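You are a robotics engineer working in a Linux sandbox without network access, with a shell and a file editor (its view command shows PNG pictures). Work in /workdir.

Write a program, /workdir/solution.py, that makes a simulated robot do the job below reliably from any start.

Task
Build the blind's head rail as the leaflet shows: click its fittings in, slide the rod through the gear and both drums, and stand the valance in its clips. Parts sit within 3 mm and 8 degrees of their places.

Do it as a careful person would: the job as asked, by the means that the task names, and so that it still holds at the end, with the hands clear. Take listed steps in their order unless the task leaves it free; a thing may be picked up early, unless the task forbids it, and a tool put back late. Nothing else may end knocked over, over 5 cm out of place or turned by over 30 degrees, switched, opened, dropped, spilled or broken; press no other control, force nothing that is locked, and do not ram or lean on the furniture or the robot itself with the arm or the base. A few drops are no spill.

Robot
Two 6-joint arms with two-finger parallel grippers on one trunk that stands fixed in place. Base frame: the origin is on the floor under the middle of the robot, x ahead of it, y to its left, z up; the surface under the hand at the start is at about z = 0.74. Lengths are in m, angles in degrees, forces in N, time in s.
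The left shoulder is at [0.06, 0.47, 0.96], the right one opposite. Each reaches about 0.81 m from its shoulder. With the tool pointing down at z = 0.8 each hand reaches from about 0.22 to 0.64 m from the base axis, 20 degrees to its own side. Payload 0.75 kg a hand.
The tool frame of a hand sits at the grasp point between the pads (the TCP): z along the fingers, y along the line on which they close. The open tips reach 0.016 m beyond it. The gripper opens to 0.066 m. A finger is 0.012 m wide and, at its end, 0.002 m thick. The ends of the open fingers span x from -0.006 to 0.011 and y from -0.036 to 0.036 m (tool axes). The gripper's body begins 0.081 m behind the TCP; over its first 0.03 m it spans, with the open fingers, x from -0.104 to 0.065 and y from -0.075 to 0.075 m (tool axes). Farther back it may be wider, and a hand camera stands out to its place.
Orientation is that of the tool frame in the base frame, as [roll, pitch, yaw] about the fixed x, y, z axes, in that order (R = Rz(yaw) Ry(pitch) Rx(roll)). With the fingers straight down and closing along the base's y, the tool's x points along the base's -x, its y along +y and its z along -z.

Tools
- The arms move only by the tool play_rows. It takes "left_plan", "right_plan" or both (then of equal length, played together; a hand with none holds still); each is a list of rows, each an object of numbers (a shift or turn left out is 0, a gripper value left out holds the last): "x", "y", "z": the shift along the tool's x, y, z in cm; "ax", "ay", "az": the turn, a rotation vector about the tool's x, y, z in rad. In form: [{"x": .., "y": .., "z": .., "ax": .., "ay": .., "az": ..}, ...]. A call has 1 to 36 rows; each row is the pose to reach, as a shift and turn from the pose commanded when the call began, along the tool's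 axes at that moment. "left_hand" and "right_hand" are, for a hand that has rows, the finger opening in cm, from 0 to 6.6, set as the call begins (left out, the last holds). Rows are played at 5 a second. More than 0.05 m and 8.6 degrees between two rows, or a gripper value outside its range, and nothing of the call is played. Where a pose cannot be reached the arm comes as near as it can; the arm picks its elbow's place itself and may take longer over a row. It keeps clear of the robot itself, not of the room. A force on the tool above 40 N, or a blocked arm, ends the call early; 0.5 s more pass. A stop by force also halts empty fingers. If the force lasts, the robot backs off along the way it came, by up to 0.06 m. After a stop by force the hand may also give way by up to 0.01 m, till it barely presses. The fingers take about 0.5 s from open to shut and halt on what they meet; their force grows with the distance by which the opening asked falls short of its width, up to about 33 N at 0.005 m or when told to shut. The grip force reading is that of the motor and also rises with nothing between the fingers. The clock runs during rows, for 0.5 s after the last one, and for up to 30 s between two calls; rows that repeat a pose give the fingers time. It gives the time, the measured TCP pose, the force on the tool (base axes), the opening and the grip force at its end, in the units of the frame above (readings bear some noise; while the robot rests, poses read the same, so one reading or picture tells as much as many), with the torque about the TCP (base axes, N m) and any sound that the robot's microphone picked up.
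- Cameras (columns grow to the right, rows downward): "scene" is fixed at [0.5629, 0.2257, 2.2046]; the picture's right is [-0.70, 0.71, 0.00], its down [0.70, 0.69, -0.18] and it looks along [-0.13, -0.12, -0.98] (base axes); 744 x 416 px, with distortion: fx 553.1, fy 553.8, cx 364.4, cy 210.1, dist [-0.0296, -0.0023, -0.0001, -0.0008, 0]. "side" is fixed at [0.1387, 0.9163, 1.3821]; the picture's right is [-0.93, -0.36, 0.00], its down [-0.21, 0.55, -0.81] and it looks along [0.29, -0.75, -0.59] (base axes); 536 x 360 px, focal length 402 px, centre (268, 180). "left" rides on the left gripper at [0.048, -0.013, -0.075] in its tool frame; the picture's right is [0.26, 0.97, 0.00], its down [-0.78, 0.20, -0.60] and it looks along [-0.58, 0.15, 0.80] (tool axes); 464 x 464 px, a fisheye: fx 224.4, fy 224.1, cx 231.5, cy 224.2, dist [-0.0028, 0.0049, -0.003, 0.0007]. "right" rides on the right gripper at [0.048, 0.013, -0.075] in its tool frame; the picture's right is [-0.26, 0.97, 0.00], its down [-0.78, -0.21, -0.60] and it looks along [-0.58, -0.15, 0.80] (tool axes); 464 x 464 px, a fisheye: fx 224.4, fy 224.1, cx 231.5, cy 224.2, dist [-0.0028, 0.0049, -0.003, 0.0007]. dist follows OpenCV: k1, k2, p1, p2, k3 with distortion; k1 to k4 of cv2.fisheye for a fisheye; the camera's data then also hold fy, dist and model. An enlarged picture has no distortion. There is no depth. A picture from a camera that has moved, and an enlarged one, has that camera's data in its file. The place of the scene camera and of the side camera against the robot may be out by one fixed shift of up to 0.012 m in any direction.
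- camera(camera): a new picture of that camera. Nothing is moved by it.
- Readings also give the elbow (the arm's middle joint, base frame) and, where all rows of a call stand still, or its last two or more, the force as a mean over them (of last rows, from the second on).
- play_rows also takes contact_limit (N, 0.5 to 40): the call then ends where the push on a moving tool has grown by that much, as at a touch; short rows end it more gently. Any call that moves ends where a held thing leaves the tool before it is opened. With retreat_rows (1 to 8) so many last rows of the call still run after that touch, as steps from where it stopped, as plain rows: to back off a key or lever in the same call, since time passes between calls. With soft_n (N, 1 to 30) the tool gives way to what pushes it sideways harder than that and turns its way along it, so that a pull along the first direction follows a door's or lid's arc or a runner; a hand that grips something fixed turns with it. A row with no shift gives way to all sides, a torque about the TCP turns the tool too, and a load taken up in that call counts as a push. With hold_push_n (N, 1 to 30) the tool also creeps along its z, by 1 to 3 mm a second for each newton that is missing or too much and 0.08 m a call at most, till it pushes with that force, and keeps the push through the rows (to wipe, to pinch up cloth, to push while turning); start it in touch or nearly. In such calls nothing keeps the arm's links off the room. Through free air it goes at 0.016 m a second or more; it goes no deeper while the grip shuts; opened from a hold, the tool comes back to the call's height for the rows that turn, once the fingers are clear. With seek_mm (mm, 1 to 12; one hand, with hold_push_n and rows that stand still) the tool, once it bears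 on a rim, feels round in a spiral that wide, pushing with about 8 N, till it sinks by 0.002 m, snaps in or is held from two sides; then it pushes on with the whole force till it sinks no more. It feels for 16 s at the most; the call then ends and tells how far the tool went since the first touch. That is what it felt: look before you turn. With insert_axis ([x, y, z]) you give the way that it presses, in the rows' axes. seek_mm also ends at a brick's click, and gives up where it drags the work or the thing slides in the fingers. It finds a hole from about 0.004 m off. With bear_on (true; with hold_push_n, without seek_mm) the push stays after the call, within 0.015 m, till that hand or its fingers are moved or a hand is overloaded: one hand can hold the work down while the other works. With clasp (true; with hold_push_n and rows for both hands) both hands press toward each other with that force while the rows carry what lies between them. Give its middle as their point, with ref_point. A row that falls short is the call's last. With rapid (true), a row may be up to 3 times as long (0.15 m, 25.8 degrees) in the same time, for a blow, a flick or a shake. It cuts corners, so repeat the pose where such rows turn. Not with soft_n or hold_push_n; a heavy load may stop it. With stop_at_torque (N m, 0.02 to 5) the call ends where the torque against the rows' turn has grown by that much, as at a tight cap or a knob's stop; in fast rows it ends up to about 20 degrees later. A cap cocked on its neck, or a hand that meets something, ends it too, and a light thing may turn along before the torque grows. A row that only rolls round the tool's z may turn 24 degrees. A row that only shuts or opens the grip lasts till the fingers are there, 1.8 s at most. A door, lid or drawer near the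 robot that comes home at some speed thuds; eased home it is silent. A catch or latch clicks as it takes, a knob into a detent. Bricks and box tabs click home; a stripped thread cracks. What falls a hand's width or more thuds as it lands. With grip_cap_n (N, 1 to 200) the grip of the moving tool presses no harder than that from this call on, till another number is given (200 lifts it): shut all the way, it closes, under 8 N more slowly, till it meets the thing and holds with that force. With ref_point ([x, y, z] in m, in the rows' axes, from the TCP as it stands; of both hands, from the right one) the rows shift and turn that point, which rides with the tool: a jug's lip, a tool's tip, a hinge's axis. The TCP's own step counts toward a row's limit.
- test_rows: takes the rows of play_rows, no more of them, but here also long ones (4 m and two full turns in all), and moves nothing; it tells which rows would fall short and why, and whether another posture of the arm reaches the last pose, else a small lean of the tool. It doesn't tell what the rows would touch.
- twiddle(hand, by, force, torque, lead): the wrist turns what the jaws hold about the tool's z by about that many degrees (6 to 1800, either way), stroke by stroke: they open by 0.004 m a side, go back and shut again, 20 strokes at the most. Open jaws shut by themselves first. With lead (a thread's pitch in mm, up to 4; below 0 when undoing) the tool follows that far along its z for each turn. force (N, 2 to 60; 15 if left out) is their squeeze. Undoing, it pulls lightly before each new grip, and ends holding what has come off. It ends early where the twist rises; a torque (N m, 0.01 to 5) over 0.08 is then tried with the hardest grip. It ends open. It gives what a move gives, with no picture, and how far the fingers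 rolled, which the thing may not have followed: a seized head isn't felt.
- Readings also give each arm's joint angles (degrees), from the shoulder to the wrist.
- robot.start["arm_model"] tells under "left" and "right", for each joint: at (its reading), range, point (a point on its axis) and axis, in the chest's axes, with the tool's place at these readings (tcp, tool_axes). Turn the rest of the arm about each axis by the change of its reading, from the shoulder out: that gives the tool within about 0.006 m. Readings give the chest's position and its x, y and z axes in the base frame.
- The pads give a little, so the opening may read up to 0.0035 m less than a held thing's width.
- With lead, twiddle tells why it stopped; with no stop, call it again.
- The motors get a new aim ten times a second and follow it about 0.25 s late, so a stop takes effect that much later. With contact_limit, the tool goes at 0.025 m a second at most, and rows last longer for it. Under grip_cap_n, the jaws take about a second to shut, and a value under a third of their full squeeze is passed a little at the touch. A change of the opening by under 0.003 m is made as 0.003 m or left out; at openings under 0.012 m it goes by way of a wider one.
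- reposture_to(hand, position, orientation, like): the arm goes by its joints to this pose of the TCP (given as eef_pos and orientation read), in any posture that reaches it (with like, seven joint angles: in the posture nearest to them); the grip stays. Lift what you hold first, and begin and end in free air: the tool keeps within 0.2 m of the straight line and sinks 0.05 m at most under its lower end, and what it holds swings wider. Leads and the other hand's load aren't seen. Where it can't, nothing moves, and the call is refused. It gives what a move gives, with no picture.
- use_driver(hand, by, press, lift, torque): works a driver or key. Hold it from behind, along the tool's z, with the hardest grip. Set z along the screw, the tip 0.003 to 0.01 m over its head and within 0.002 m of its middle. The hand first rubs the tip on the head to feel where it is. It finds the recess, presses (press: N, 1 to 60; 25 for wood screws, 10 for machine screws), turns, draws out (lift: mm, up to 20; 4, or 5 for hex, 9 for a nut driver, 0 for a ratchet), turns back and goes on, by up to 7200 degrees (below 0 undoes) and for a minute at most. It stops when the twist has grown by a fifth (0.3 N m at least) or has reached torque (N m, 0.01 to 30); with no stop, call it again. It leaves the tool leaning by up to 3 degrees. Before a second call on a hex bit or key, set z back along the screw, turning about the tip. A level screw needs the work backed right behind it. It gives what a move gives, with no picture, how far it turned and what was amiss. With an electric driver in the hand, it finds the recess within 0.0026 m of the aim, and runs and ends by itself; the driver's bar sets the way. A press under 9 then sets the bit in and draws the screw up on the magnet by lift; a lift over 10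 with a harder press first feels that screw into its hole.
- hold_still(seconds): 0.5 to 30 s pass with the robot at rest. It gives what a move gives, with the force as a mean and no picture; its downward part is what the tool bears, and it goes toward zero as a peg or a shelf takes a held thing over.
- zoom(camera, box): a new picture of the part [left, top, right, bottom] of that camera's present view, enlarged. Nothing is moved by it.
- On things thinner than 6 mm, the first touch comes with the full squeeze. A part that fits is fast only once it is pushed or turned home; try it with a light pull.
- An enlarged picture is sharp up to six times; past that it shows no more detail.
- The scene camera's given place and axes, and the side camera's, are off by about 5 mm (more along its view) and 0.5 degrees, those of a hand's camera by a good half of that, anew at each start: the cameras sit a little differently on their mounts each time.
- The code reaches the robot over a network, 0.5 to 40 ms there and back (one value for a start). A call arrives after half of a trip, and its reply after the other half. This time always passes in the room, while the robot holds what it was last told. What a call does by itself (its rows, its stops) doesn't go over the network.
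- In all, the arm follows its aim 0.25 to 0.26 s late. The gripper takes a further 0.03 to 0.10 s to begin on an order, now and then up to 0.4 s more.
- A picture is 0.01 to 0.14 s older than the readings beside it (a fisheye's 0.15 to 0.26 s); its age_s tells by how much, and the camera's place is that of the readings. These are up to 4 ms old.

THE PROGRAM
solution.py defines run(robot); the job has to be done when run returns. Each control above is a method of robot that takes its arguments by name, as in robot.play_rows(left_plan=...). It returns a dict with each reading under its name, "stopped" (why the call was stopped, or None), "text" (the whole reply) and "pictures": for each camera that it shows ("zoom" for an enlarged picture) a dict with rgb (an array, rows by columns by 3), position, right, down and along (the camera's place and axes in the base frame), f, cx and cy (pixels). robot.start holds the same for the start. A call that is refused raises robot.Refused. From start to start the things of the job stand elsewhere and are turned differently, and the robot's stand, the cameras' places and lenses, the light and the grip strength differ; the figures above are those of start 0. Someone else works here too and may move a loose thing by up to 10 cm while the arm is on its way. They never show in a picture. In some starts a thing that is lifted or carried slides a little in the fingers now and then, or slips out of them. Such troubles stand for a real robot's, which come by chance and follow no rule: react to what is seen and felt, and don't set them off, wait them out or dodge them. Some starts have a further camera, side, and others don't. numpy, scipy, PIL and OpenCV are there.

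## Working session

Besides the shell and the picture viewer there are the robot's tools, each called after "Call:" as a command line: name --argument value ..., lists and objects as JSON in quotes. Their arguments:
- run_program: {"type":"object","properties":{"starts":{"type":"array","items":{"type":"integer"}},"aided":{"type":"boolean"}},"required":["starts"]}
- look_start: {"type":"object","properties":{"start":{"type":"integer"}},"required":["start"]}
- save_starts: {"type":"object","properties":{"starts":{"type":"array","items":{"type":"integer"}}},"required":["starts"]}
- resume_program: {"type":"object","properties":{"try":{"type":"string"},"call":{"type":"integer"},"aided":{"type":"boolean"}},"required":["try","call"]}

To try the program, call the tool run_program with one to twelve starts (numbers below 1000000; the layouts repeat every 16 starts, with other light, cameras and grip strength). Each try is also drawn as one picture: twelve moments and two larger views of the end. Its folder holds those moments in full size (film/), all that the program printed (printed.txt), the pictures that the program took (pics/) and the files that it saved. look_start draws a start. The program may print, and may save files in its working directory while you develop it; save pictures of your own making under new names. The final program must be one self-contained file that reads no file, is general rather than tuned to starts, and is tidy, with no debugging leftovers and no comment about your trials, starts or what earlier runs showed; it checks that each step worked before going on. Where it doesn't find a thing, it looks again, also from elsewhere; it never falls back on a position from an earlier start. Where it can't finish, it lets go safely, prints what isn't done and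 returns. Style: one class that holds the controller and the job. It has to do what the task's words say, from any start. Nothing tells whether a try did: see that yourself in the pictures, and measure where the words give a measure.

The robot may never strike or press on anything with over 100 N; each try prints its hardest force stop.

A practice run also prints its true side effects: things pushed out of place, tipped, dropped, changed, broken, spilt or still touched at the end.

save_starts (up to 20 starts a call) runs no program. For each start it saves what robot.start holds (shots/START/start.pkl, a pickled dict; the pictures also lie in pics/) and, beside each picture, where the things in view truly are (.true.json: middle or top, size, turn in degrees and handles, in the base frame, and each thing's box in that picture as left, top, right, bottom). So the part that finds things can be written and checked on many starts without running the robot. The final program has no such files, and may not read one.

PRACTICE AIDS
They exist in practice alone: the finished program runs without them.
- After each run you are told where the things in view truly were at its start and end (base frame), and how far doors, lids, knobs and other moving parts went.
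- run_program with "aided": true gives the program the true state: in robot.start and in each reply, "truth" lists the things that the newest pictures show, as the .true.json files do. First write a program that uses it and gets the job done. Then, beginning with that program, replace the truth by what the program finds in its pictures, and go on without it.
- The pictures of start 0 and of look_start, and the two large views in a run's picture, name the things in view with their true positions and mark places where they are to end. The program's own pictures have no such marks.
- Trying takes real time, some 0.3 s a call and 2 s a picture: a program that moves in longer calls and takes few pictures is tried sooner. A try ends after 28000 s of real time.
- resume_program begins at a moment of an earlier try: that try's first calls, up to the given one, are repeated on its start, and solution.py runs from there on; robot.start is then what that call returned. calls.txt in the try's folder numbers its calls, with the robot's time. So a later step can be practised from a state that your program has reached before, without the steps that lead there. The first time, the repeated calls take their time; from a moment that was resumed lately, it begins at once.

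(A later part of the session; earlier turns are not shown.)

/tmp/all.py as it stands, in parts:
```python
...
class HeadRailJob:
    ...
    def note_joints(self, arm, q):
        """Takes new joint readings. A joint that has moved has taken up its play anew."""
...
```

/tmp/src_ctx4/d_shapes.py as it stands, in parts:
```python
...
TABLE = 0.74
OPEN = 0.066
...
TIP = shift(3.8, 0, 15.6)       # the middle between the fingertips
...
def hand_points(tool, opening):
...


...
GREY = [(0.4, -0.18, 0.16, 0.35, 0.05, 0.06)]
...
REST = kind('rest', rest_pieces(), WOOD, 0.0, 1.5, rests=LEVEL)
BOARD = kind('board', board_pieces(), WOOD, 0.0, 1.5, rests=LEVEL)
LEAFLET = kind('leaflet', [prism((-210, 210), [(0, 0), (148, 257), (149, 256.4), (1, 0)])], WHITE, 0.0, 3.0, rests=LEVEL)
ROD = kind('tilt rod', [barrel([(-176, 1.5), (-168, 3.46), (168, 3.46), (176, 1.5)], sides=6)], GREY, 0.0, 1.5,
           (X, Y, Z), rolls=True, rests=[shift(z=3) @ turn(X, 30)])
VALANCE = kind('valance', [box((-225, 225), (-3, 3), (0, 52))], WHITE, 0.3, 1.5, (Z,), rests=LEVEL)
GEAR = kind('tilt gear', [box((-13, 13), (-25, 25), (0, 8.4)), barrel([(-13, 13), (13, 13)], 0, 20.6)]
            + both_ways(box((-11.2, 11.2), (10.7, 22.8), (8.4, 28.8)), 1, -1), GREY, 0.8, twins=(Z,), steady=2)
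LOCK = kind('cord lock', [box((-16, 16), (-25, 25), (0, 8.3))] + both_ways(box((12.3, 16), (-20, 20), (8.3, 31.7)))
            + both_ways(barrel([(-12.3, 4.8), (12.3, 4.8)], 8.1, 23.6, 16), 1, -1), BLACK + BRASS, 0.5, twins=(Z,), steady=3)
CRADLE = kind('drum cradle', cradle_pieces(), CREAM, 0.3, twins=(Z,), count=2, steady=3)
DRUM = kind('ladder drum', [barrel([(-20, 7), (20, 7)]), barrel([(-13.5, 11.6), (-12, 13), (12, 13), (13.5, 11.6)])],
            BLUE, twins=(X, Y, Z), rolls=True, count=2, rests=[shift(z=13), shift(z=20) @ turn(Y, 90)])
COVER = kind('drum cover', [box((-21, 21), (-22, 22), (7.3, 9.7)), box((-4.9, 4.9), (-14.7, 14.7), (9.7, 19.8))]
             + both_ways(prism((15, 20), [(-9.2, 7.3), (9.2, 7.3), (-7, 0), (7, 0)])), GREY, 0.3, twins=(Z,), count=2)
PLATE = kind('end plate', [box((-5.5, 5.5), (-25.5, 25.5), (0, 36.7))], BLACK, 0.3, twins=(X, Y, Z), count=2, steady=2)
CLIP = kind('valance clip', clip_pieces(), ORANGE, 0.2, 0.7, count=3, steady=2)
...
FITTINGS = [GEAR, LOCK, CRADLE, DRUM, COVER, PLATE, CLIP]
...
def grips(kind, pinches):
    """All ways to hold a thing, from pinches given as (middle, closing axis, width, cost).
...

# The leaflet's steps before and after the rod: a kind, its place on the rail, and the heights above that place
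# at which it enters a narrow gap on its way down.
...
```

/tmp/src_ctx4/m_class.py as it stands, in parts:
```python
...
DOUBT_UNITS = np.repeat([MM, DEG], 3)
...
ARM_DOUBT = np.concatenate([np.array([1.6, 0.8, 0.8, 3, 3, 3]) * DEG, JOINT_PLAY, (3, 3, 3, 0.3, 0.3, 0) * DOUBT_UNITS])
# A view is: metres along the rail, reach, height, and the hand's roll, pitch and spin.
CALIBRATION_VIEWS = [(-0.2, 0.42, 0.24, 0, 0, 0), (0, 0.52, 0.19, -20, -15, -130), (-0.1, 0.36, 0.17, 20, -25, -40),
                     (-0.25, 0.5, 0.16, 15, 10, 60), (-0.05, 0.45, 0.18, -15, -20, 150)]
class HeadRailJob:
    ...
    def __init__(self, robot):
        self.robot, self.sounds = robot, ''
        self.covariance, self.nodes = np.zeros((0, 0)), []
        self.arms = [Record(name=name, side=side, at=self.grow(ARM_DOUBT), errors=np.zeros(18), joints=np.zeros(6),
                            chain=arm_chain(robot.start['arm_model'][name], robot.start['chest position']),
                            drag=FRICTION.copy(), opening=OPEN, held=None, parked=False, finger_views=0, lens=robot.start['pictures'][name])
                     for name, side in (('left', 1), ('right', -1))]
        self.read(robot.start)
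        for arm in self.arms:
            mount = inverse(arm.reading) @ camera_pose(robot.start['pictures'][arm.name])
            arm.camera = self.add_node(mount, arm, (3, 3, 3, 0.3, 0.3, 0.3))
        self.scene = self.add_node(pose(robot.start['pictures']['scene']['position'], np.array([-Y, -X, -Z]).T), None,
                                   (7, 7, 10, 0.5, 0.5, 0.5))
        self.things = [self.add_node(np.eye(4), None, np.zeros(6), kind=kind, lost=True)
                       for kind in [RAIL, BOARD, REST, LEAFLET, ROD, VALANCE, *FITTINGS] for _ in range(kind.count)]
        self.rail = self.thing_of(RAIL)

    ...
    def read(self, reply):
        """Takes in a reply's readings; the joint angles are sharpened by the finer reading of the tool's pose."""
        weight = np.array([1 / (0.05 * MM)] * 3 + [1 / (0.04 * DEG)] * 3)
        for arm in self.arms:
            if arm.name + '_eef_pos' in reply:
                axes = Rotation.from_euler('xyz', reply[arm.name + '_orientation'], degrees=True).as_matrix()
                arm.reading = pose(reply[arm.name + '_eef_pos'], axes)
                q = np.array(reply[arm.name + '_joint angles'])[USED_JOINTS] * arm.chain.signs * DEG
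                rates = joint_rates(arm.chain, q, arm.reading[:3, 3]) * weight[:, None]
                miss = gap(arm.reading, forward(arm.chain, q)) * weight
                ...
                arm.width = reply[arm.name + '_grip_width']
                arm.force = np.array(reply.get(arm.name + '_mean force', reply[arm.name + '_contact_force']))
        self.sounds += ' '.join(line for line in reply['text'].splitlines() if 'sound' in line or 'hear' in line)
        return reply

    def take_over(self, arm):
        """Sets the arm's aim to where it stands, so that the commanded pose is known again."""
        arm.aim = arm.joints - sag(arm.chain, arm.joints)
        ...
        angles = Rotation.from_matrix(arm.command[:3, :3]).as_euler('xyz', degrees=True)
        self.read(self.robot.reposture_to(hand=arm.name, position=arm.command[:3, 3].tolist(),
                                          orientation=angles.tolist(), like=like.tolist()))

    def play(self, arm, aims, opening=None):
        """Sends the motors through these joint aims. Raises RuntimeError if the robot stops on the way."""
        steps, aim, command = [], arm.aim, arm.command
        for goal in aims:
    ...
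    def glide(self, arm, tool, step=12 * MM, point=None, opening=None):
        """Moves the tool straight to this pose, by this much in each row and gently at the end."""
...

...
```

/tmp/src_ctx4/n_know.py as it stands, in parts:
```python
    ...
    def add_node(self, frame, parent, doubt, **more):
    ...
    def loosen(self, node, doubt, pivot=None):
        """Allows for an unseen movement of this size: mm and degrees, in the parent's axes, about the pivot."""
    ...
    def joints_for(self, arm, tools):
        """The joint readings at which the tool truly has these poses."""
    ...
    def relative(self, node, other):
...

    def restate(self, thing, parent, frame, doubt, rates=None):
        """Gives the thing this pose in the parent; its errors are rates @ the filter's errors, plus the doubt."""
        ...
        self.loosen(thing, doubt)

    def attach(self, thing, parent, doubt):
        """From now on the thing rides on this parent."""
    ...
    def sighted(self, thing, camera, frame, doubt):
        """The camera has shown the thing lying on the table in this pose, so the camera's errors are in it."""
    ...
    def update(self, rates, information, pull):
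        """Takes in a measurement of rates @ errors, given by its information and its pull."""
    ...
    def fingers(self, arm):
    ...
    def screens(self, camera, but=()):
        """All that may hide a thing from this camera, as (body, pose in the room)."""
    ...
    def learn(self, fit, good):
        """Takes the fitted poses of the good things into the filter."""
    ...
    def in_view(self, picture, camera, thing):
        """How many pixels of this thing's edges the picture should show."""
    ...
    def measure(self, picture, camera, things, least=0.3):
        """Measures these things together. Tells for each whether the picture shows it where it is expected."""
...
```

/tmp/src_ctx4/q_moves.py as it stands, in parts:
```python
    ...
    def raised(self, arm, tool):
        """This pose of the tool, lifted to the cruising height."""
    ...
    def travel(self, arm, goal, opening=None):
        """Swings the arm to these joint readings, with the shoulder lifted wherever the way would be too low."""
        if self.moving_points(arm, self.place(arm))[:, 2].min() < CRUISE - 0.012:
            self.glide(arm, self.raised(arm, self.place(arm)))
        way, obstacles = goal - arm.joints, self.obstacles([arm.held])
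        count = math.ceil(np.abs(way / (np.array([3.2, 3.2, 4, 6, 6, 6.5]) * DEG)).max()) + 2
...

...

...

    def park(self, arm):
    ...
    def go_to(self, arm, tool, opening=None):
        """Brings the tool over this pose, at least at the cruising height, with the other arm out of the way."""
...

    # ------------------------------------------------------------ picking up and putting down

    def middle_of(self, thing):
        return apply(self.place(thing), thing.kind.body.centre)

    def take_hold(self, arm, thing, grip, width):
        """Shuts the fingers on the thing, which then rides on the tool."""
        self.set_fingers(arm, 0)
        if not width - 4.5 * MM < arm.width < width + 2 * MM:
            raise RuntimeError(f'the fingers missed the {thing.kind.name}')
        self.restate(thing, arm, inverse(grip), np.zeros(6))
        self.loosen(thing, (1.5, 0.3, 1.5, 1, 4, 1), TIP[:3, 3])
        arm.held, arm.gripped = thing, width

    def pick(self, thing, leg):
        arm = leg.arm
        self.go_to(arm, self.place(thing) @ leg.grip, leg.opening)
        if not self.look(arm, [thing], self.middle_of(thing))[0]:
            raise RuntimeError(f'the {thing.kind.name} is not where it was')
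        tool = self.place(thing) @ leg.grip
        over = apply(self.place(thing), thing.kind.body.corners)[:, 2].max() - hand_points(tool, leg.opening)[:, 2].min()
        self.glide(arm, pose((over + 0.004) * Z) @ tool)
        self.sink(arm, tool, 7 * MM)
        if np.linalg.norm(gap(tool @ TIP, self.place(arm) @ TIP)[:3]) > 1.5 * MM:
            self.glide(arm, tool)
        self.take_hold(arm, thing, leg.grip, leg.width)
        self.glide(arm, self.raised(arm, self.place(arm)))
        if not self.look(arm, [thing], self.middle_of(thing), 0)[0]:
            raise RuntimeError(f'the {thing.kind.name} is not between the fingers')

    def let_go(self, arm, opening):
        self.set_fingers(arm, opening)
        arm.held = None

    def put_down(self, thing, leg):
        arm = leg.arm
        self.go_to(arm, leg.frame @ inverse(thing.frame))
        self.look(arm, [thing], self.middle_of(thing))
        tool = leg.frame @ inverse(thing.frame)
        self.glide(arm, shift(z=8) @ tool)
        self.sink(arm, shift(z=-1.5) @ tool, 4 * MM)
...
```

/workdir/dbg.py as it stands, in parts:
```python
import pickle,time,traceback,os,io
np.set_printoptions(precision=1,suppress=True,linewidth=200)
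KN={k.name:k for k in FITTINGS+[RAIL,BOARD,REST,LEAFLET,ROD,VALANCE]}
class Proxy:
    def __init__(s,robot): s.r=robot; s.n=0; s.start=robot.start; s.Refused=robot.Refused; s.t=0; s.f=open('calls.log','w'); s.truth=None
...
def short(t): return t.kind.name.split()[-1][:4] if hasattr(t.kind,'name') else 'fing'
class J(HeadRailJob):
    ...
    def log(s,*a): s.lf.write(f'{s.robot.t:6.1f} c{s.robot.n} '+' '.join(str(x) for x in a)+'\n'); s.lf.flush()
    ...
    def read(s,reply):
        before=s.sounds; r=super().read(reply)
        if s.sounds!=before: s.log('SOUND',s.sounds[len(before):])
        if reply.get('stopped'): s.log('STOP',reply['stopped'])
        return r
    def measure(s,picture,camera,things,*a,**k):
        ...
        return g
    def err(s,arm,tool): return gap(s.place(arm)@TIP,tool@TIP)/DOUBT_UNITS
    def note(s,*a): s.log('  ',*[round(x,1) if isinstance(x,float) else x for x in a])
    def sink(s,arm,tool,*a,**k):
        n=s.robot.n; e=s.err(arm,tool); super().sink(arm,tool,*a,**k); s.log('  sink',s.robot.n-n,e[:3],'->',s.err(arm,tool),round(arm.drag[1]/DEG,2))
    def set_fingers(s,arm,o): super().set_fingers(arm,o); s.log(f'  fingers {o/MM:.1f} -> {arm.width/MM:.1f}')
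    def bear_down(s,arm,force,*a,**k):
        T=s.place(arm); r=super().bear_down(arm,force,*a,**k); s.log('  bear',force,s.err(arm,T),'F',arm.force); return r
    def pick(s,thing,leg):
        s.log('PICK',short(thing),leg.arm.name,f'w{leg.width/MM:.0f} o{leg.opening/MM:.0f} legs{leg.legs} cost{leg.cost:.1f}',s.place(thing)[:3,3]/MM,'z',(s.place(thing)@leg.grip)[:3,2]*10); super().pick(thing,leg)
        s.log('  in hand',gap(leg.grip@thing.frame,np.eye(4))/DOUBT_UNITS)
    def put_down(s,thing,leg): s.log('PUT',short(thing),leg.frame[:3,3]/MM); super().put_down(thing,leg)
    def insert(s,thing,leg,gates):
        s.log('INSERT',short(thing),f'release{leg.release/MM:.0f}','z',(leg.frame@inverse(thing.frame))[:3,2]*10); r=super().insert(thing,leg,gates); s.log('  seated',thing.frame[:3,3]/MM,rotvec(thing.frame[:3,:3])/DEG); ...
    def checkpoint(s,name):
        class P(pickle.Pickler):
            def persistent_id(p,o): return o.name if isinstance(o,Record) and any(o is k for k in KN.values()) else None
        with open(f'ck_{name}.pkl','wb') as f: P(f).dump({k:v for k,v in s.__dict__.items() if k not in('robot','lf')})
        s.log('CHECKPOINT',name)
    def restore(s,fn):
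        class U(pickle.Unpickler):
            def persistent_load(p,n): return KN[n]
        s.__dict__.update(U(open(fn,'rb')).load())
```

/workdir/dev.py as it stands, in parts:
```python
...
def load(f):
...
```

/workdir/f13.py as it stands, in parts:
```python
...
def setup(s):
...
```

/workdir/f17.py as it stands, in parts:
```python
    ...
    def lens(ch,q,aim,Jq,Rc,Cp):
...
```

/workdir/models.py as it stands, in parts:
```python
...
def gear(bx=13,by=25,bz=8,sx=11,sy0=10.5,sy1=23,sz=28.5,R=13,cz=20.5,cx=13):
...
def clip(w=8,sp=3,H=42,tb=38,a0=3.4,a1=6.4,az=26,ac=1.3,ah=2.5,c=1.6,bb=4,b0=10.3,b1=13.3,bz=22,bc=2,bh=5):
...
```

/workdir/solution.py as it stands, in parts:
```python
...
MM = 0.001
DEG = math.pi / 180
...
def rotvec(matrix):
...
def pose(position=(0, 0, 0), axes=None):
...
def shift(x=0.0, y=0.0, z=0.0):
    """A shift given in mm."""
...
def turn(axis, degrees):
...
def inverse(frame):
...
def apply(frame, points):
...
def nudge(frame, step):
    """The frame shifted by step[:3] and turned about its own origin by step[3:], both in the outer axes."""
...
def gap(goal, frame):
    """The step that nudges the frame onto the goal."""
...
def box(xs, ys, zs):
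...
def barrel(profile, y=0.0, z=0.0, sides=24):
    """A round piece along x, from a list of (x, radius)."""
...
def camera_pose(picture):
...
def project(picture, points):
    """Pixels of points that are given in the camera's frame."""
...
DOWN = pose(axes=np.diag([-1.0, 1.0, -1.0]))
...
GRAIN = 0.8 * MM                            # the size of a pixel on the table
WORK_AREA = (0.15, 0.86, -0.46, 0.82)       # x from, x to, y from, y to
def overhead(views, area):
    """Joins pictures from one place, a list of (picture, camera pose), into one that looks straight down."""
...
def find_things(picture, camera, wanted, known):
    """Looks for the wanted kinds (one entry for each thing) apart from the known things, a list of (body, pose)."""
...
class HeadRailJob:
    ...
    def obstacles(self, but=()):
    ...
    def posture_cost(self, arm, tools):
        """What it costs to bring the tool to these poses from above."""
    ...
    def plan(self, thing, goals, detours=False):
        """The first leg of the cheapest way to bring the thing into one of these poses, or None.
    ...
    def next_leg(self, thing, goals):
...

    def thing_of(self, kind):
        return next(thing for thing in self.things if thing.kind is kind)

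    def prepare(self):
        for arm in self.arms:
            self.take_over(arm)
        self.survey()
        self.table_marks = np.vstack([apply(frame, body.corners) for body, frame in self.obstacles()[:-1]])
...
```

```bash
cd /workdir && python3 - <<'EOF'
import re
def sub(f,a,b,n=1):
    s=open(f).read(); assert s.count(a)>=1,(f,a); open(f,'w').write(s.replace(a,b) if n==0 else s.replace(a,b,n))
f='src/d_shapes.py'
sub(f,"""ROD = kind('tilt rod', [barrel([(-176, 1.5), (-168, 3.46), (168, 3.46), (176, 1.5)], sides=6)], GREY, 0.0, 1.5,
           (X, Y, Z), rolls=True, rests=[shift(z=3) @ turn(X, 30)])""","""ROD = kind('tilt rod', [barrel([(-176, 1.5), (-168, 3.2), (168, 3.2), (176, 1.5)], sides=16)], GREY, 0.0, 1.5,
           rolls=True, rests=[shift(z=3)])""")
s=open(f).read(); i=s.index("# The leaflet's steps before and after the rod")
s=s[:i].rstrip()+'''
VALANCE.grips = grips(VALANCE, [((x, 0, 45), Y, 6, x / 60) for x in (0, 30, 60)])


def rod_grips(places, rolls, leans):
    """Ways to hold the rod from above, with the hand leaning toward its rear end."""
    ways = np.array(list(itertools.product(places, rolls, leans)))
    tools = [shift(x) @ turn(X, roll) @ turn(Y, -lean) @ DOWN @ shift(z=4) @ inverse(TIP) for x, roll, lean in ways]
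    return Record(tools=np.array(tools), widths=np.full(len(ways), 6 * MM), costs=np.abs(ways[:, 0] + 25) / 100)


ROD.grips = rod_grips((0, -25, -50), range(-45, 46, 15), range(0, 46, 5))
ROD_PULLS = rod_grips((0,), (-15, 0, 15), (0, 10, 20, 30)).tools
ROD_TIP, ROD_AXIS = 176, 23.7
HOLES = (-185, -120, 80)        # where the holes of the gear and of the drums begin along the rail
ON_REST = [(ROD, shift(0, 0, 19)), (VALANCE, shift(0, 43.3, 6))]


def leaflet_steps():
    """Each step has a kind of thing, its seat on the rail, and the gates on its way down to there.

    A gate is a narrow gap: how high above its seat the thing is when it gets there, and how far aside it should be.
    """
    inside = ((37, 0), (4.5, 0))
    rows = [('the', GEAR, (-172.2, 0, 3), inside), ('the', LOCK, (168.2, 0, 3), inside)]
    for kind, z, gates in ((CRADLE, 3, inside), (DRUM, 23.8, ((21, 0),)), (COVER, 30.6, ((7, 0),))):
        rows += [('the left', kind, (-99.8, 0, z), gates), ('the right', kind, (99.8, 0, z), gates)]
    rows += [('the', ROD, (-24, 0, ROD_AXIS), ()), ('the left', PLATE, (-213, 0, 3), inside), ('the right', PLATE, (213, 0, 3), inside)]
    rows += [(which, CLIP, (x, -28.5, 1.6), ((38, -2), (13, 0))) for which, x in (('the left', -139), ('the middle', 0), ('the right', 139))]
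    rows += [('the', VALANCE, (0, -35, 5.7), ((38, -3), (17, 0.5)))]
    return [Record(name=f'{which} {kind.name}', kind=kind, seat=shift(*place), gates=gates, clicks=kind not in (DRUM, ROD, VALANCE))
            for which, kind, place, gates in rows]


STEPS = leaflet_steps()
'''
open(f,'w').write(s)

f='src/m_class.py'
sub(f,"self.robot, self.sounds = robot, ''","self.robot, self.clicks = robot, 0")
sub(f,"""        self.sounds += ' '.join(line for line in reply['text'].splitlines() if 'sound' in line or 'hear' in line)
""","""        self.clicks += sum('snap' in line for line in reply['text'].splitlines() if line.startswith('heard'))
""")
sub(f,"""        self.things = [self.add_node(np.eye(4), None, np.zeros(6), kind=kind, lost=True)
""","""        self.things = [self.add_node(pose((0.35, 0.15, TABLE)), None, np.zeros(6), kind=kind, lost=True, step=None)
""")
sub(f,"""        self.read(self.robot.reposture_to(hand=arm.name, position=arm.command[:3, 3].tolist(),
                                          orientation=angles.tolist(), like=like.tolist()))
""","""        try:
            self.read(self.robot.reposture_to(hand=arm.name, position=arm.command[:3, 3].tolist(),
                                              orientation=angles.tolist(), like=like.tolist()))
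        except self.robot.Refused:
            arm.aim, arm.command = arm.joints, arm.reading
""")
sub(f,"""                arm.force = np.array(reply.get(arm.name + '_mean force', reply[arm.name + '_contact_force']))
""","")
sub(f,"""# A view is: metres along""","""FEELERS = [(0, 0), (0, 0), (1, 0), (-1, 0), (0, 1), (0, -1)]        # where to aim, try after try, at a gap
# A view is: metres along""")
EOF
cat > src/o_see.py <<'EOF'

    # ------------------------------------------------------------ looking

    def snap(self, camera, box=None):
        if box is None:
            return self.read(self.robot.camera(camera=camera))['pictures'][camera]
        return self.read(self.robot.zoom(camera=camera, box=[int(side) for side in box]))['pictures']['zoom']

    def close_up(self, arm, middle):
        """An enlarged picture from the hand's camera around this point."""
        point, size = apply(inverse(self.place(arm.camera)), middle), np.array(arm.lens['rgb'].shape[1::-1])
        part = size * np.clip(0.12 / np.linalg.norm(point), 0.2, 0.5)
        corner = np.clip(project(arm.lens, point) - part / 2, 0, size - part)
        return self.snap(arm.name, (*corner, *(corner + part)))

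    def look(self, arm, things, middle=None, more=3):
        """Measures these things, and some around them, with the hand's camera; enlarged if a middle is given."""
        picture = self.snap(arm.name) if middle is None else self.close_up(arm, middle)
        if not arm.held and arm.finger_views < 12:
            arm.finger_views += 1
            self.measure(picture, arm.camera, self.fingers(arm))
        for thing in things:
            self.notice_shift(picture, arm.camera, thing)
        others = [thing for thing in self.things if thing not in things and not thing.lost and thing.kind is not LEAFLET]
        shown = np.array([self.in_view(picture, arm.camera, thing) for thing in others])
        others = [others[k] for k in np.argsort(-shown)[:more] if shown[k] > 80]
        return self.measure(picture, arm.camera, things + others)[:len(things)] if things + others else []

    def notice_shift(self, picture, camera, thing):
        """Lets the thing's pose go if the picture shows it clearly better some way off: slid in the fingers, or pushed."""
        expected, before = self.fit(picture, camera, [thing]), self.covariance.copy()
        if expected is None or expected.amount[0] < 25:
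            return
        spin = 0.2 / thing.kind.body.radius
        if thing.parent in self.arms:
            self.loosen(thing, (3, 0.2, 3, 0.5, 4 + spin / 2, 0.5), TIP[:3, 3])
        else:
            self.loosen(thing, (5, 5, 0, 0, 0, spin))
        moved = self.fit(picture, camera, [thing])
        if moved is not None and moved.found[0] > max(expected.found[0] + 0.08, 0.3) and moved.amount[0] > 0.7 * expected.amount[0]:
            self.learn(moved, [True])
        else:
            self.covariance = before

    def calibrate(self, arm):
        """Looks at the work from several sides, which shows how far the arm is from its readings."""
        for along, reach, height, roll, pitch, spin in CALIBRATION_VIEWS:
            facing = self.viewpoint(arm, apply(self.place(self.rail), (along * arm.side, 0, 0)), reach, height)
            self.go_to(arm, facing @ turn(Y, pitch) @ turn(X, -roll) @ turn(Z, spin))
            self.look(arm, [], more=10)

    # ------------------------------------------------------------ searching

    @staticmethod
    def viewpoint(arm, point, reach=0.55, height=0.15):
        """The pose in which the hand looks down on this point, or toward it if it is out of reach."""
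        x, y, _ = point - arm.chain.shoulder
        return (pose((*arm.chain.shoulder[:2], TABLE + height)) @ turn(Z, math.atan2(y, x) / DEG)
                @ pose(np.clip(math.hypot(x, y), 0.25, reach) * X) @ DOWN)

    def hover_over(self, point):
        """Brings the nearer hand's camera over this point, and gives that arm."""
        arm = self.arms[int(point[1] < 0)]
        self.go_to(arm, self.viewpoint(arm, point), None if arm.held else OPEN)
        return arm

    def scene_view(self, area):
        """The table from above, with this area of it taken in enlarged pictures."""
        whole = self.snap('scene')
        camera, size = camera_pose(whole), np.array(whole['rgb'].shape[1::-1])
        pixels = project(whole, apply(inverse(camera), box(np.arange(*area[:2], 0.01), np.arange(*area[2:], 0.01), (TABLE + 0.01,))))
        pixels, pictures = pixels[((pixels > 0) & (pixels < size)).all(1)], [whole]
        tile = size * min(GRAIN * whole['f'] / (camera[2, 3] - TABLE), 1)

        def corners(values, k):
            count = math.ceil((np.ptp(values) + 6) / (tile[k] - 6))
            return np.clip(np.linspace(values.min() - 3, values.max() + 3 - tile[k], count), 0, size[k] - tile[k])

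        for top in corners(pixels[:, 1], 1) if len(pixels) else ():
            for left in corners(pixels[np.abs(pixels[:, 1] - top - tile[1] / 2) <= tile[1] / 2 + 4, 0], 0):
                pictures.append(self.snap('scene', (left, top, left + tile[0], top + tile[1])))
        return overhead([(picture, camera_pose(picture)) for picture in pictures], WORK_AREA)

    def take_note(self, thing, seen, camera):
        doubt = (2, 2, 3, 8, 8, 3) if seen.leaning else (2, 1, 0.1, 0.1, 0.1, 0.3) if seen.kind.long else (0.8, 0.8, 0.1, 0.1, 0.1, 2)
        self.sighted(thing, camera, seen.frame, doubt)
        thing.lost = False

    def refind(self, view, things, hidden):
        """Finds these things anew in the scene camera's view. Those that it doesn't show are left as they were."""
        things, known = list(things), self.obstacles(things + hidden)
        for seen in find_things(view, self.place(self.scene), [thing.kind for thing in things], known):
            middle = apply(seen.frame, seen.kind.body.centre)
            distance, thing = min(((np.linalg.norm(self.middle_of(thing) - middle), thing) for thing in things
                                   if thing.kind is seen.kind), key=lambda one: one[0])
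            things.remove(thing)
            if thing.lost or distance > 8 * MM:
                self.take_note(thing, seen, self.scene)

    def survey(self):
        """Takes both arms out of the way and finds all loose things with the scene camera, the large ones first."""
        for arm in self.arms:
            self.park(arm)
        view, rest = self.scene_view((0.17, 0.78, -0.42, 0.8)), self.thing_of(REST)
        first = rest.lost
        self.refind(view, [self.rail, self.thing_of(BOARD), rest], self.things)
        for kind, frame in ON_REST if first and not rest.lost else ():
            self.restate(self.thing_of(kind), rest, frame, (1.5, 1.5, 0.3, 0.1, 0.2, 0.4))
            self.thing_of(kind).lost = False
        small = [thing for thing in self.things if thing.kind in FITTINGS and thing.parent is None]
        self.refind(view, [thing for thing in self.things if thing.lost and thing.kind in (LEAFLET, ROD, VALANCE)], small)
        self.refind(view, small, [])

    def inspect(self, thing, spot):
        """Looks closely for the thing around this spot, in whatever way it may lie. Tells whether it is there."""
        arm, thing.lost = self.hover_over(spot), True
        self.look(arm, [])
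        camera, reach = self.place(arm.camera), 0.12 + thing.kind.body.radius
        view = overhead([(self.snap(arm.name), camera), (self.close_up(arm, spot), camera)],
                        (spot[0] - reach, spot[0] + reach, spot[1] - reach, spot[1] + reach))
        for seen in find_things(view, camera_pose(view), [thing.kind], self.screens(arm.camera)):
            self.take_note(thing, seen, arm.camera)
            thing.lost = not self.look(arm, [thing], self.middle_of(thing))[0]
        return not thing.lost

    def search(self, thing):
        """Looks for a lost thing where it was last, then where the scene camera shows it, then all over the table."""
        last = self.middle_of(thing) * (1, 1, 0) + TABLE * Z
        if self.inspect(thing, last):
            return
        self.survey()
        if not thing.lost and self.inspect(thing, self.middle_of(thing)):
            return
        spots = box((0.27, 0.44, 0.6), np.arange(-0.35, 0.72, 0.175), (TABLE,))
        if not any(self.inspect(thing, spot) for spot in spots[np.argsort(np.linalg.norm(spots - last, axis=1))]):
            raise RuntimeError(f'the {thing.kind.name} is nowhere to be seen')
EOF
python3 - <<'EOF'
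import re
f='/workdir/src/q_moves.py'
s=open(f).read(); i=s.index("    # ------------------------------------------------------------ picking up and putting down")
s=s[:i]+'''    # ------------------------------------------------------------ picking up and putting down

    def rise(self, arm):
        self.glide(arm, self.raised(arm, self.place(arm)), 9 * MM)

    def holds(self, arm):
        return arm.gripped - 4.5 * MM < arm.width < arm.gripped + 2 * MM

    def take_hold(self, arm, thing, tool, width):
        """Comes down around the thing to this pose and shuts the fingers. The thing then rides on the tool."""
        over = apply(self.place(thing), thing.kind.body.corners)[:, 2].max() - hand_points(tool, arm.opening)[:, 2].min()
        self.glide(arm, pose((over + 0.004) * Z) @ tool)
        self.sink(arm, tool, 7 * MM)
        if np.linalg.norm(gap(tool @ TIP, self.place(arm) @ TIP)[:3]) > 1.5 * MM:
            self.glide(arm, tool)
        opening, arm.gripped = arm.opening, width
        self.set_fingers(arm, 0)
        if not self.holds(arm):
            self.set_fingers(arm, opening)
            thing.lost = True
            raise RuntimeError(f'the fingers missed the {thing.kind.name}')
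        arm.held, arm.way_back = thing, Record(arm=arm, frame=self.place(thing), release=opening)
        missed = gap(inverse(self.place(arm) @ TIP) @ tool @ TIP, np.eye(4)) * (1, 0, 1, 0, 1, 0)
        self.restate(thing, arm, nudge(TIP, missed) @ inverse(tool @ TIP) @ self.place(thing), np.zeros(6))
        self.loosen(thing, (0.8, 0.3, 0.8, 1, 0.5, 0.4) if thing.kind.long else (1.2, 0.3, 1.2, 1, 4, 1), TIP[:3, 3])

    def pick(self, thing, leg):
        arm = leg.arm
        self.go_to(arm, self.place(thing) @ leg.grip, leg.opening)
        if not self.look(arm, [thing], None if thing.kind.long else self.middle_of(thing))[0]:
            thing.lost = True
            raise RuntimeError(f'the {thing.kind.name} is not where it was')
        self.take_hold(arm, thing, self.place(thing) @ leg.grip, leg.width)
        self.rise(arm)
        self.look(arm, [thing], apply(self.place(arm), TIP[:3, 3]), 0)
        if not self.holds(arm):
            raise RuntimeError(f'the {thing.kind.name} has slipped from the fingers')

    def let_go(self, arm, opening):
        self.set_fingers(arm, opening)
        arm.held = None

    def put_down(self, thing, leg):
        arm = leg.arm
        self.go_to(arm, leg.frame @ inverse(thing.frame))
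        self.look(arm, [thing], apply(self.place(arm), TIP[:3, 3]))
        tool = leg.frame @ inverse(thing.frame)
        self.glide(arm, shift(z=25 if thing.kind.long else 8) @ tool)
        self.sink(arm, shift(z=-1.5) @ tool, 4 * MM)
        self.let_go(arm, leg.release)
        self.sighted(thing, arm.camera, leg.frame, (1.5, 1.5, 0.1, 0.1, 0.1, 0.1 / thing.kind.body.radius))
        self.rise(arm)

    def recover(self):
        """After a trouble: lifts the hands, notes what has left them, and puts back what they still hold."""
        for arm in self.arms:
            if arm.held and not self.holds(arm):
                self.attach(arm.held, None, np.zeros(6))
                arm.held.lost, arm.held = True, None
            self.rise(arm)
        for arm in self.arms:
            if arm.held:
                self.put_down(arm.held, arm.way_back)
'''
s=s.replace("""            self.glide(arm, self.raised(arm, self.place(arm)))
        way, obstacles""","""            self.rise(arm)
        way, obstacles""")
open(f,'w').write(s)
f='/workdir/src/n_know.py'
s=open(f).read()
s=s.replace("""    def restate(self""","""    def thing_of(self, kind):
        return next(thing for thing in self.things if thing.kind is kind)

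    def middle_of(self, thing):
        return apply(self.place(thing), thing.kind.body.centre)

    def restate(self""")
open(f,'w').write(s)
EOF
cat > src/r_job.py <<'EOF'

    # ------------------------------------------------------------ lowering parts into the rail

    def seats(self, step):
        """The poses in the room that count as this step's seat."""
        return [self.place(self.rail) @ step.seat @ turn(X, roll) for roll in (range(-15, 16, 5) if step.kind.rolls else [0])]

    def offset(self, thing, seat):
        """How far the thing's middle is from this seat, in mm along the rail's axes."""
        centre = thing.kind.body.centre
        return (apply(self.relative(thing, self.rail), centre) - apply(seat, centre)) / MM

    def click_home(self, arm, thing):
        clicks = self.clicks
        for force in (22, 30, 36):
            if self.clicks == clicks:
                self.bear_down(arm, -force * Z, self.middle_of(thing))

    def insert(self, thing, leg, gates, clicks):
        """Lowers the held thing gate by gate. Where it catches, it is lifted, measured anew and tried again."""
        arm, seat, before = leg.arm, inverse(self.place(self.rail)) @ leg.frame, self.clicks

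        def goal(*place):
            return self.place(self.rail) @ shift(*place) @ seat @ inverse(thing.frame)

        def passes(height, aside, feel, last):
            self.glide(arm, goal(feel[0], feel[1] + aside, height + 5), 8 * MM, thing.frame[:3, 3])
            self.look(arm, [thing, self.rail], self.middle_of(thing) - 0.015 * Z)
            self.sink(arm, goal(feel[0], feel[1] + aside, -1 if last else height - 6), 3 * MM, thing.frame[:3, 3])
            reached = self.offset(thing, seat)[2]
            if not (last and clicks):
                return reached < (3 if last else height - 2.5)
            if reached < 6 and self.clicks == before:
                self.click_home(arm, thing)
            return self.clicks > before

        self.go_to(arm, goal(0, gates[0][1], 0))
        if not self.look(arm, [self.rail, thing])[0]:
            raise RuntimeError('the head rail is not where it was')
        for gate in gates:
            for feel in FEELERS:
                if passes(*gate, 1.2 * np.array(feel), gate is gates[-1]):
                    break
                self.loosen(self.rail, (0.5, 0.5, 0, 0, 0, 0.15))
                self.loosen(thing, (0.5, 0.1, 0.5, 0.3, 2, 0.3), TIP[:3, 3])
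            else:
                raise RuntimeError(f'the {thing.kind.name} does not go in')
        self.let_go(arm, leg.release)
        self.loosen(self.rail, (0.5, 0.5, 0, 0, 0, 0.15))
        self.restate(thing, self.rail, seat, (1, 0.5, 0.5, 1, 0.3, 0.2) if thing.kind.long else (1, 1, 1.5, 2, 2, 2))
        self.rise(arm)
        return self.look(arm, [thing, self.rail], None if thing.kind.long else self.middle_of(thing))[0]

    def choose(self, step):
        """The loose thing that is easiest to bring to this step's seat, and the first leg of its way."""
        loose = [thing for thing in self.things if thing.kind is step.kind and thing.step is None]
        for thing in loose:
            if thing.lost:
                self.search(thing)
        for _ in range(2):
            ways = [(thing, self.next_leg(thing, self.seats(step))) for thing in loose if not thing.lost]
            if any(leg for _, leg in ways):
                return min((way for way in ways if way[1]), key=lambda way: way[1].cost)
            for thing in loose:
                self.inspect(thing, self.middle_of(thing))
        raise RuntimeError(f'no way was found to bring {step.name} to its place')

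    def fit_part(self, step):
        thing, leg = self.choose(step)
        for _ in range(5):
            self.pick(thing, leg)
            leg = self.next_leg(thing, self.seats(step))
            if leg is None or leg.final:
                break
            self.put_down(thing, leg)
            leg = self.next_leg(thing, self.seats(step))
            if leg is None:
                break
        if leg is None or not leg.final:
            raise RuntimeError(f'no way was found to bring {step.name} to its place')
        shown = self.insert(thing, leg, step.gates, step.clicks)
        if not step.clicks:
            if not shown and not self.look(self.hover_over(self.middle_of(thing)), [thing, self.rail], self.middle_of(thing))[0]:
                thing.lost = True
            if thing.lost or np.linalg.norm(self.offset(thing, step.seat)) > 2.5:
                raise RuntimeError(f'{step.name} is not in its place')
        thing.step = step

    # ------------------------------------------------------------ the rod

    def rod_tip(self, rod):
        """How far along the rail the rod's front end is, in mm."""
        return apply(self.relative(rod, self.rail), ROD_TIP * MM * X)[0] / MM

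    def slide(self, arm, tip, feel=(0, 0), step=6 * MM):
        """Moves the held rod along the holes' axis until its front end is this far along the rail."""
        rod = arm.held
        roll = rotvec(self.relative(rod, self.rail)[:3, :3])[0] / DEG
        self.glide(arm, self.place(self.rail) @ shift(tip - ROD_TIP, feel[0], ROD_AXIS + feel[1]) @ turn(X, roll) @ inverse(rod.frame),
                   step, apply(rod.frame, ROD_TIP * MM * X))

    def watch_rod(self, arm):
        """Measures the held rod against the rail. The fingers hide its front end, so the other hand looks too."""
        rod, other = arm.held, self.arms[arm.side > 0]
        self.loosen(self.rail, (0.5, 1.5, 0, 0, 0, 0.15))
        self.loosen(rod, (0.3, 0.1, 0.3, 0.1, 0.3, 0.2), TIP[:3, 3])
        self.look(arm, [rod, self.rail])
        if not other.parked:
            self.look(other, [rod, self.rail], apply(self.place(rod), (0.15, 0, 0)))

    def thread(self, arm, until):
        """Slides the held rod on to there, with care at each hole on the way."""
        rod = arm.held
        for hole in HOLES:
            if self.rod_tip(rod) < hole + 6 and until > hole + 12:
                for feel in 2 * np.array(FEELERS):
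                    self.slide(arm, hole - 10)
                    self.watch_rod(arm)
                    for tip in (hole - 4, hole + 12):
                        self.slide(arm, tip, feel, 3 * MM)
                    self.watch_rod(arm)
                    if self.rod_tip(rod) > hole + 6:
                        break
                else:
                    raise RuntimeError('the tilt rod catches at a hole')
        self.slide(arm, until)
        self.watch_rod(arm)

    def stroke(self, arm, until):
        """Threads the held rod, and leaves it in the holes or draws it out of them again, whatever happens."""
        rod = arm.held
        try:
            self.thread(arm, until)
        finally:
            tip = self.rod_tip(rod)
            if self.holds(arm) and tip < HOLES[1] + 20:
                self.slide(arm, HOLES[0] - 15)
            elif tip > HOLES[0] + 15:
                self.let_go(arm, 0.02)
                self.restate(rod, self.rail, shift(tip - ROD_TIP, 0, ROD_AXIS), (1.5, 0.5, 0.5, 0, 0.3, 0.3))
                self.rise(arm)

    def start_rod(self, rod):
        """Takes the rod and pushes it in from the left until the fingers are at the gear."""
        if rod.lost:
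            self.search(rod)
        lined_up = self.place(self.rail) @ shift(HOLES[0] - 15 - ROD_TIP, 0, ROD_AXIS)
        leg = self.plan(rod, [lined_up @ turn(X, roll) for roll in range(-45, 46, 15)])
        if leg is None:
            raise RuntimeError('no way was found to bring the tilt rod to the gear')
        self.pick(rod, leg)
        arm, other = leg.arm, self.arms[leg.arm.side > 0]
        self.go_to(arm, leg.frame @ inverse(rod.frame))
        self.travel(other, self.joints_for(other, self.viewpoint(other, apply(self.place(self.rail), (-0.2, 0, 0)))))
        if not self.look(other, [self.rail, rod])[0]:
            raise RuntimeError('the head rail is not where it was')
        self.slide(arm, HOLES[0] - 15)
        self.stroke(arm, HOLES[0] - 20 + ROD_TIP - (inverse(rod.frame) @ TIP)[0, 3] / MM)

    def pull_rod(self, rod, until):
        """Takes the rod between the drums, or behind the gear if it isn't that far yet, and slides it on."""
        tip = self.rod_tip(rod)
        start, end = (-50, 40) if tip > -35 else (tip - 200, HOLES[0] - 20)
        length, rail = min(end - start, until - tip), self.place(self.rail)
        costs = [sum(self.posture_cost(arm, rail @ shift(x, 0, ROD_AXIS) @ ROD_PULLS) for x in (start, start + length)) for arm in self.arms]
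        side, way = np.unravel_index(np.argmin(costs), np.shape(costs))
        arm, grip = self.arms[side], shift(start, 0, ROD_AXIS) @ ROD_PULLS[way]
        self.go_to(arm, rail @ grip, 0.02)
        if not self.look(arm, [rod, self.rail]).all():
            raise RuntimeError('the tilt rod is not where it was')
        self.take_hold(arm, rod, self.place(self.rail) @ grip, 6 * MM)
        self.stroke(arm, min(self.rod_tip(rod) + length, until))

    def fit_rod(self, step):
        rod, home = self.thing_of(ROD), step.seat[0, 3] / MM + ROD_TIP
        if rod.parent is not self.rail:
            self.start_rod(rod)
        for _ in range(6):
            if self.rod_tip(rod) > home - 10:
                end = apply(self.place(rod), -ROD_TIP * MM * X)
                if self.look(self.hover_over(end), [rod, self.rail], end).all() and self.rod_tip(rod) > home - 1.5:
                    rod.step = step
                    return
            self.pull_rod(rod, home + 1.5)
        raise RuntimeError('the tilt rod does not go all the way in')

    # ------------------------------------------------------------ the whole job

    def prepare(self):
        for arm in self.arms:
            self.take_over(arm)
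        self.survey()
        if self.rail.lost:
            self.search(self.rail)
        self.table_marks = np.vstack([apply(frame, body.corners) for body, frame in self.obstacles()[:-1]])
        for arm in self.arms:
            self.calibrate(arm)

    def carry_out(self, step):
        """Does one step of the leaflet. After a trouble it tidies up, looks at the table afresh and tries again."""
        for tries_left in range(7, -1, -1):
            try:
                return self.fit_rod(step) if step.kind is ROD else self.fit_part(step)
            except (RuntimeError, self.robot.Refused) as trouble:
                print(f'While fitting {step.name}: {trouble}.')
                if not tries_left:
                    raise
            self.recover()
            if not any(thing.lost for thing in self.things if thing.kind is step.kind):
                self.survey()
EOF
python3 - <<'EOF'
f='/workdir/dbg.py'
s=open(f).read()
s=s.replace("""        before=s.sounds; r=super().read(reply)
        if s.sounds!=before: s.log('SOUND',s.sounds[len(before):])
""","""        r=super().read(reply)
        for l in reply['text'].splitlines():
            if l.startswith('heard'): s.log('  SOUND',l)
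""")
i=s.index("    def err(s"); j=s.index("    def checkpoint")
s=s[:i]+'''    def err(s,arm,tool): return gap(s.place(arm)@TIP,tool@TIP)/DOUBT_UNITS
    def notice_shift(s,picture,camera,thing):
        b=thing.frame.copy(); super().notice_shift(picture,camera,thing)
        if not np.array_equal(b,thing.frame): s.log('  SHIFT',short(thing),'held' if thing.parent in s.arms else '',gap(thing.frame,b)/DOUBT_UNITS)
    def sink(s,arm,tool,*a,**k):
        n=s.robot.n; e=s.err(arm,tool); super().sink(arm,tool,*a,**k); s.log('  sink',s.robot.n-n,e[:3],'->',s.err(arm,tool),round(arm.drag[1]/DEG,2))
    def set_fingers(s,arm,o): super().set_fingers(arm,o); s.log(f'  fingers {o/MM:.1f} -> {arm.width/MM:.1f}')
    def bear_down(s,arm,force,*a,**k):
        T=s.place(arm); r=super().bear_down(arm,force,*a,**k); s.log('  bear',force[2],s.err(arm,T)); return r
    def pick(s,thing,leg):
        s.log('PICK',short(thing),leg.arm.name,f'w{leg.width/MM:.0f} o{leg.opening/MM:.0f} legs{leg.legs} cost{leg.cost:.1f}',s.middle_of(thing)/MM,'z',(s.place(thing)@leg.grip)[:3,2]*10); super().pick(thing,leg)
        s.log('  in hand',gap(inverse(TIP)@thing.frame@leg.grip@TIP,np.eye(4))/DOUBT_UNITS)
    def put_down(s,thing,leg): s.log('PUT',short(thing),leg.frame[:3,3]/MM); super().put_down(thing,leg)
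    def offset(s,thing,seat):
        r=super().offset(thing,seat); s.log('  offset',r,rotvec(s.relative(thing,s.rail)[:3,:3]@seat[:3,:3].T)/DEG); return r
    def insert(s,thing,leg,*a):
        s.log('INSERT',short(thing),f'release{leg.release/MM:.0f}','z',(leg.frame@inverse(thing.frame))[:3,2]*10); r=super().insert(thing,leg,*a); s.log('  seated',r,thing.frame[:3,3]/MM,rotvec(thing.frame[:3,:3])/DEG); return r
    def slide(s,arm,tip,*a):
        super().slide(arm,tip,*a); s.log('  slide',round(tip),apply(s.relative(arm.held,s.rail),ROD_TIP*MM*X)/MM,rotvec(s.relative(arm.held,s.rail)[:3,:3])/DEG)
    def watch_rod(s,arm):
        super().watch_rod(arm); s.log('  watched',apply(s.relative(arm.held,s.rail),ROD_TIP*MM*X)/MM)
    def pull_rod(s,rod,until): s.log('PULL',round(s.rod_tip(rod),1)); super().pull_rod(rod,until)
    def survey(s):
        s.log('SURVEY'); super().survey(); s.log('  lost',[short(t) for t in s.things if t.lost])
    def take_note(s,thing,seen,camera):
        if s.robot.t>40: s.log('  NOTE',short(thing),s.middle_of(thing)/MM,'->',apply(seen.frame,seen.kind.body.centre)/MM,'up',seen.frame[2,:3],f'f{seen.found:.2f} c{seen.colour:.2f} m{seen.merit:.1f}')
        super().take_note(thing,seen,camera)
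    def inspect(s,thing,spot):
        s.log('INSPECT',short(thing),spot/MM); r=super().inspect(thing,spot); s.log('  ->',r); return r
    def recover(s): s.log('TROUBLE',sys.exc_info()[1] or s.last); super().recover()
    def fit_part(s,step):
        try: return super().fit_part(step)
        except Exception as e: s.last=str(e); raise
    def fit_rod(s,step):
        try: return super().fit_rod(step)
        except Exception as e: s.last=str(e); raise
    def fit(s,picture,camera,things):
        s.nfit=getattr(s,'nfit',0)+1; return super().fit(picture,camera,things)
    def snap(s,camera,box=None):
        p=super().snap(camera,box); os.makedirs('raw',exist_ok=True); cv2.imwrite(f'raw/{s.robot.n:04d}.png',p['rgb'][...,::-1])
        node=s.scene if camera=='scene' else s.arms[camera=='right'].camera
        if node is not s.scene:
            with open(f'raw/{s.robot.n:04d}.pkl','wb') as f: s.pickler(f).dump(dict({k:v for k,v in s.__dict__.items() if k not in('robot','lf','table_marks')},shot=({k:v for k,v in p.items() if k!='rgb'},node)))
        return p
    def pickler(s,f):
        for a in s.arms: a.lens=dict(a.lens,rgb=np.zeros(a.lens['rgb'].shape[:2]+(0,)))
        class P(pickle.Pickler):
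            def persistent_id(p,o): return next((n for n,k in KN.items() if k is o),None) if isinstance(o,Record) else None
        return P(f)
    def checkpoint(s,name):
        with open(f'ck_{name}.pkl','wb') as f: s.pickler(f).dump({k:v for k,v in s.__dict__.items() if k not in('robot','lf')})
        s.log('CHECKPOINT',name,'rail',s.place(s.rail)[:3,3]/MM)
    def restore(s,fn):
        class U(pickle.Unpickler):
            def persistent_load(p,n): return KN[n]
        s.__dict__.update(U(open(fn,'rb')).load())
'''
s=s.replace("import pickle,time,traceback,os,io","import pickle,time,traceback,os,io,sys").replace("class Proxy:","KN.update({s.name:s for s in STEPS})\nclass Proxy:")
open(f,'w').write(s)
EOF
cat > x6.py <<'EOF'
def run(robot):
    j=J(robot); t0=time.time()
    try:
        j.prepare(); j.checkpoint('prep')
        for k,step in enumerate(STEPS): j.carry_out(step); j.checkpoint(f's{k}')
        for arm in j.arms: j.park(arm)
        j.log('DONE')
    except Exception: j.log(traceback.format_exc())
    j.log('real',time.time()-t0,'cpu',time.process_time())
EOF
python3 mk.py dbg.py x6.py && python3 -c "import solution" && python3 -m pyflakes solution.py 2>/dev/null | head
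```

```text
(no output)
```

```bash
cd /workdir && cat > h2.py <<'EOF'
from f13 import *
stats=[]
for s in map(int,sys.argv[1:]):
    L,j,pic=setup(s); views=[]
    for h,q,T,p in L['views']:
        if p.get('model')!='fisheye': continue
        arm=j.arms[h=='right']; j.note_joints(arm,q); arm.width=0.066
        j.measure(p,arm.camera,j.fingers(arm))
        vis=sorted([(j.in_view(p,arm.camera,t),k) for k,t in enumerate(j.things)],reverse=True)
        ts=[j.things[k] for v,k in vis if v>80 and j.things[k].kind is not LEAFLET][:10]
        j.measure(p,arm.camera,ts); C=j.place(arm.camera)
        for t in ts:
            m=j.middle_of(t); d=m-C[:3,3]
            if t.kind.long or np.hypot(*d[:2])>0.5*-d[2] or getattr(t,'done',0): continue
            t.done=1; t0=time.time(); spot=m+np.array([0.03,-0.04,0]); r=0.15; t.lost=True
            view=overhead([(p,C)],(spot[0]-r,spot[0]+r,spot[1]-r,spot[1]+r))
            res=find_things(view,camera_pose(view),[t.kind],j.screens(arm.camera)); t.lost=False
            if not res: print(s,t.kind.name,'NONE',round(t.found,2)); continue
            seen=res[0]; ang=min(np.linalg.norm(gap(seen.frame@tw,j.place(t))[3:]) for tw in t.kind.twins)/DEG
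            e=np.linalg.norm(apply(seen.frame,t.kind.body.centre)-m)/MM
            stats.append((e<2 and (ang<6 or t.kind is DRUM)))
            if not stats[-1] or seen.merit<2: print(s,t.kind.name,f'prior found {t.found:.2f} e {e:.1f} ang {ang:.0f} found {seen.found:.2f} col {seen.colour:.2f} merit {seen.merit:.1f} lean {seen.leaning} t {time.time()-t0:.1f}')
print(np.mean(stats),len(stats))
EOF
(python3 h2.py 16 17 18 19 20 21 22 23 > /tmp/a.txt 2>&1 & python3 h2.py 24 25 26 27 28 29 30 31 > /tmp/b.txt 2>&1; wait); cat /tmp/a.txt /tmp/b.txt
```

```text
16 tilt gear NONE 0.39
16 ladder drum prior found 0.34 e 0.4 ang 0 found 0.34 col 0.77 merit 1.3 lean False t 0.1
16 end plate prior found 0.48 e 0.5 ang 1 found 0.39 col 0.74 merit 1.9 lean False t 0.6
16 valance clip prior found 0.51 e 0.2 ang 1 found 0.45 col 0.16 merit 1.2 lean False t 0.3
16 end plate prior found 0.31 e 97.9 ang 90 found 0.35 col 0.60 merit 1.2 lean False t 0.8
16 ladder drum NONE 0.26
17 ladder drum NONE 0.34
17 cord lock prior found 0.24 e 7.3 ang 102 found 0.30 col 0.51 merit 1.3 lean False t 1.2
17 end plate prior found 0.27 e 1.5 ang 0 found 0.37 col 0.83 merit 1.7 lean False t 0.7
19 drum cradle prior found 0.57 e 1.3 ang 0 found 0.31 col 0.48 merit 1.6 lean False t 1.0
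19 cord lock prior found 0.39 e 1.8 ang 0 found 0.34 col 0.39 merit 1.9 lean False t 0.4
19 end plate NONE 0.24
20 drum cradle NONE 0.55
20 ladder drum prior found 0.36 e 1.2 ang 6 found 0.36 col 0.75 merit 1.5 lean True t 0.1
21 ladder drum prior found 0.45 e 0.5 ang 0 found 0.38 col 0.82 merit 1.7 lean False t 0.1
21 valance clip NONE 0.5
22 end plate prior found 0.46 e 0.5 ang 1 found 0.39 col 0.82 merit 1.8 lean False t 0.7
22 end plate prior found 0.37 e 1.1 ang 1 found 0.36 col 0.78 merit 1.5 lean False t 0.7
23 tilt gear prior found 0.40 e 0.9 ang 1 found 0.33 col 0.81 merit 1.3 lean False t 0.6
0.96 50
24 valance clip NONE 0.53
24 ladder drum NONE 0.42
24 end plate prior found 0.51 e 0.3 ang 0 found 0.43 col 0.71 merit 2.0 lean False t 0.6
25 tilt gear prior found 0.36 e 1.0 ang 1 found 0.31 col 0.58 merit 1.3 lean False t 0.9
25 valance clip prior found 0.60 e 1.1 ang 7 found 0.53 col 0.52 merit 3.3 lean True t 2.3
25 cord lock NONE 0.34
25 valance clip NONE 0.61
25 end plate NONE 0.55
26 valance clip prior found 0.66 e 5.0 ang 4 found 0.58 col 0.22 merit 2.7 lean False t 0.3
26 ladder drum NONE 0.39
26 end plate NONE 0.4
26 end plate NONE 0.23
26 cord lock prior found 0.36 e 10.6 ang 98 found 0.42 col 0.40 merit 2.5 lean True t 0.9
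27 ladder drum prior found 0.43 e 0.3 ang 0 found 0.37 col 0.80 merit 1.6 lean False t 0.1
27 valance clip NONE 0.54
27 cord lock prior found 0.47 e 0.6 ang 1 found 0.35 col 0.48 merit 2.0 lean False t 0.8
27 drum cover prior found 0.54 e 0.4 ang 0 found 0.33 col 0.44 merit 1.4 lean False t 0.8
27 valance clip NONE 0.55
28 tilt gear prior found 0.51 e 1.5 ang 0 found 0.37 col 0.70 merit 1.9 lean False t 0.7
28 valance clip prior found 0.50 e 0.5 ang 0 found 0.41 col 0.49 merit 1.9 lean False t 0.8
28 valance clip prior found 0.74 e 3.6 ang 19 found 0.45 col 0.41 merit 2.9 lean True t 1.7
28 end plate NONE 0.26
28 valance clip NONE 0.58
28 cord lock prior found 0.18 e 114.2 ang 78 found 0.40 col 0.77 merit 1.4 lean False t 1.2
29 drum cradle prior found 0.47 e 1.4 ang 0 found 0.32 col 0.62 merit 1.7 lean False t 1.4
29 valance clip prior found 0.52 e 1.0 ang 1 found 0.38 col 0.28 merit 1.4 lean False t 0.5
29 ladder drum NONE 0.37
29 end plate NONE 0.28
29 ladder drum NONE 0.39
29 valance clip NONE 0.56
29 cord lock NONE 0.42
29 end plate prior found 0.37 e 2.7 ang 1 found 0.44 col 0.75 merit 2.3 lean False t 0.9
30 valance clip prior found 0.64 e 0.6 ang 1 found 0.54 col 0.21 merit 2.0 lean False t 0.8
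30 end plate prior found 0.45 e 0.6 ang 0 found 0.38 col 0.82 merit 1.6 lean False t 0.4
31 valance clip prior found 0.57 e 0.5 ang 0 found 0.43 col 0.21 merit 1.5 lean False t 0.5
31 end plate NONE 0.29
31 end plate NONE 0.31
31 ladder drum NONE 0.22
0.8636363636363636 44
```

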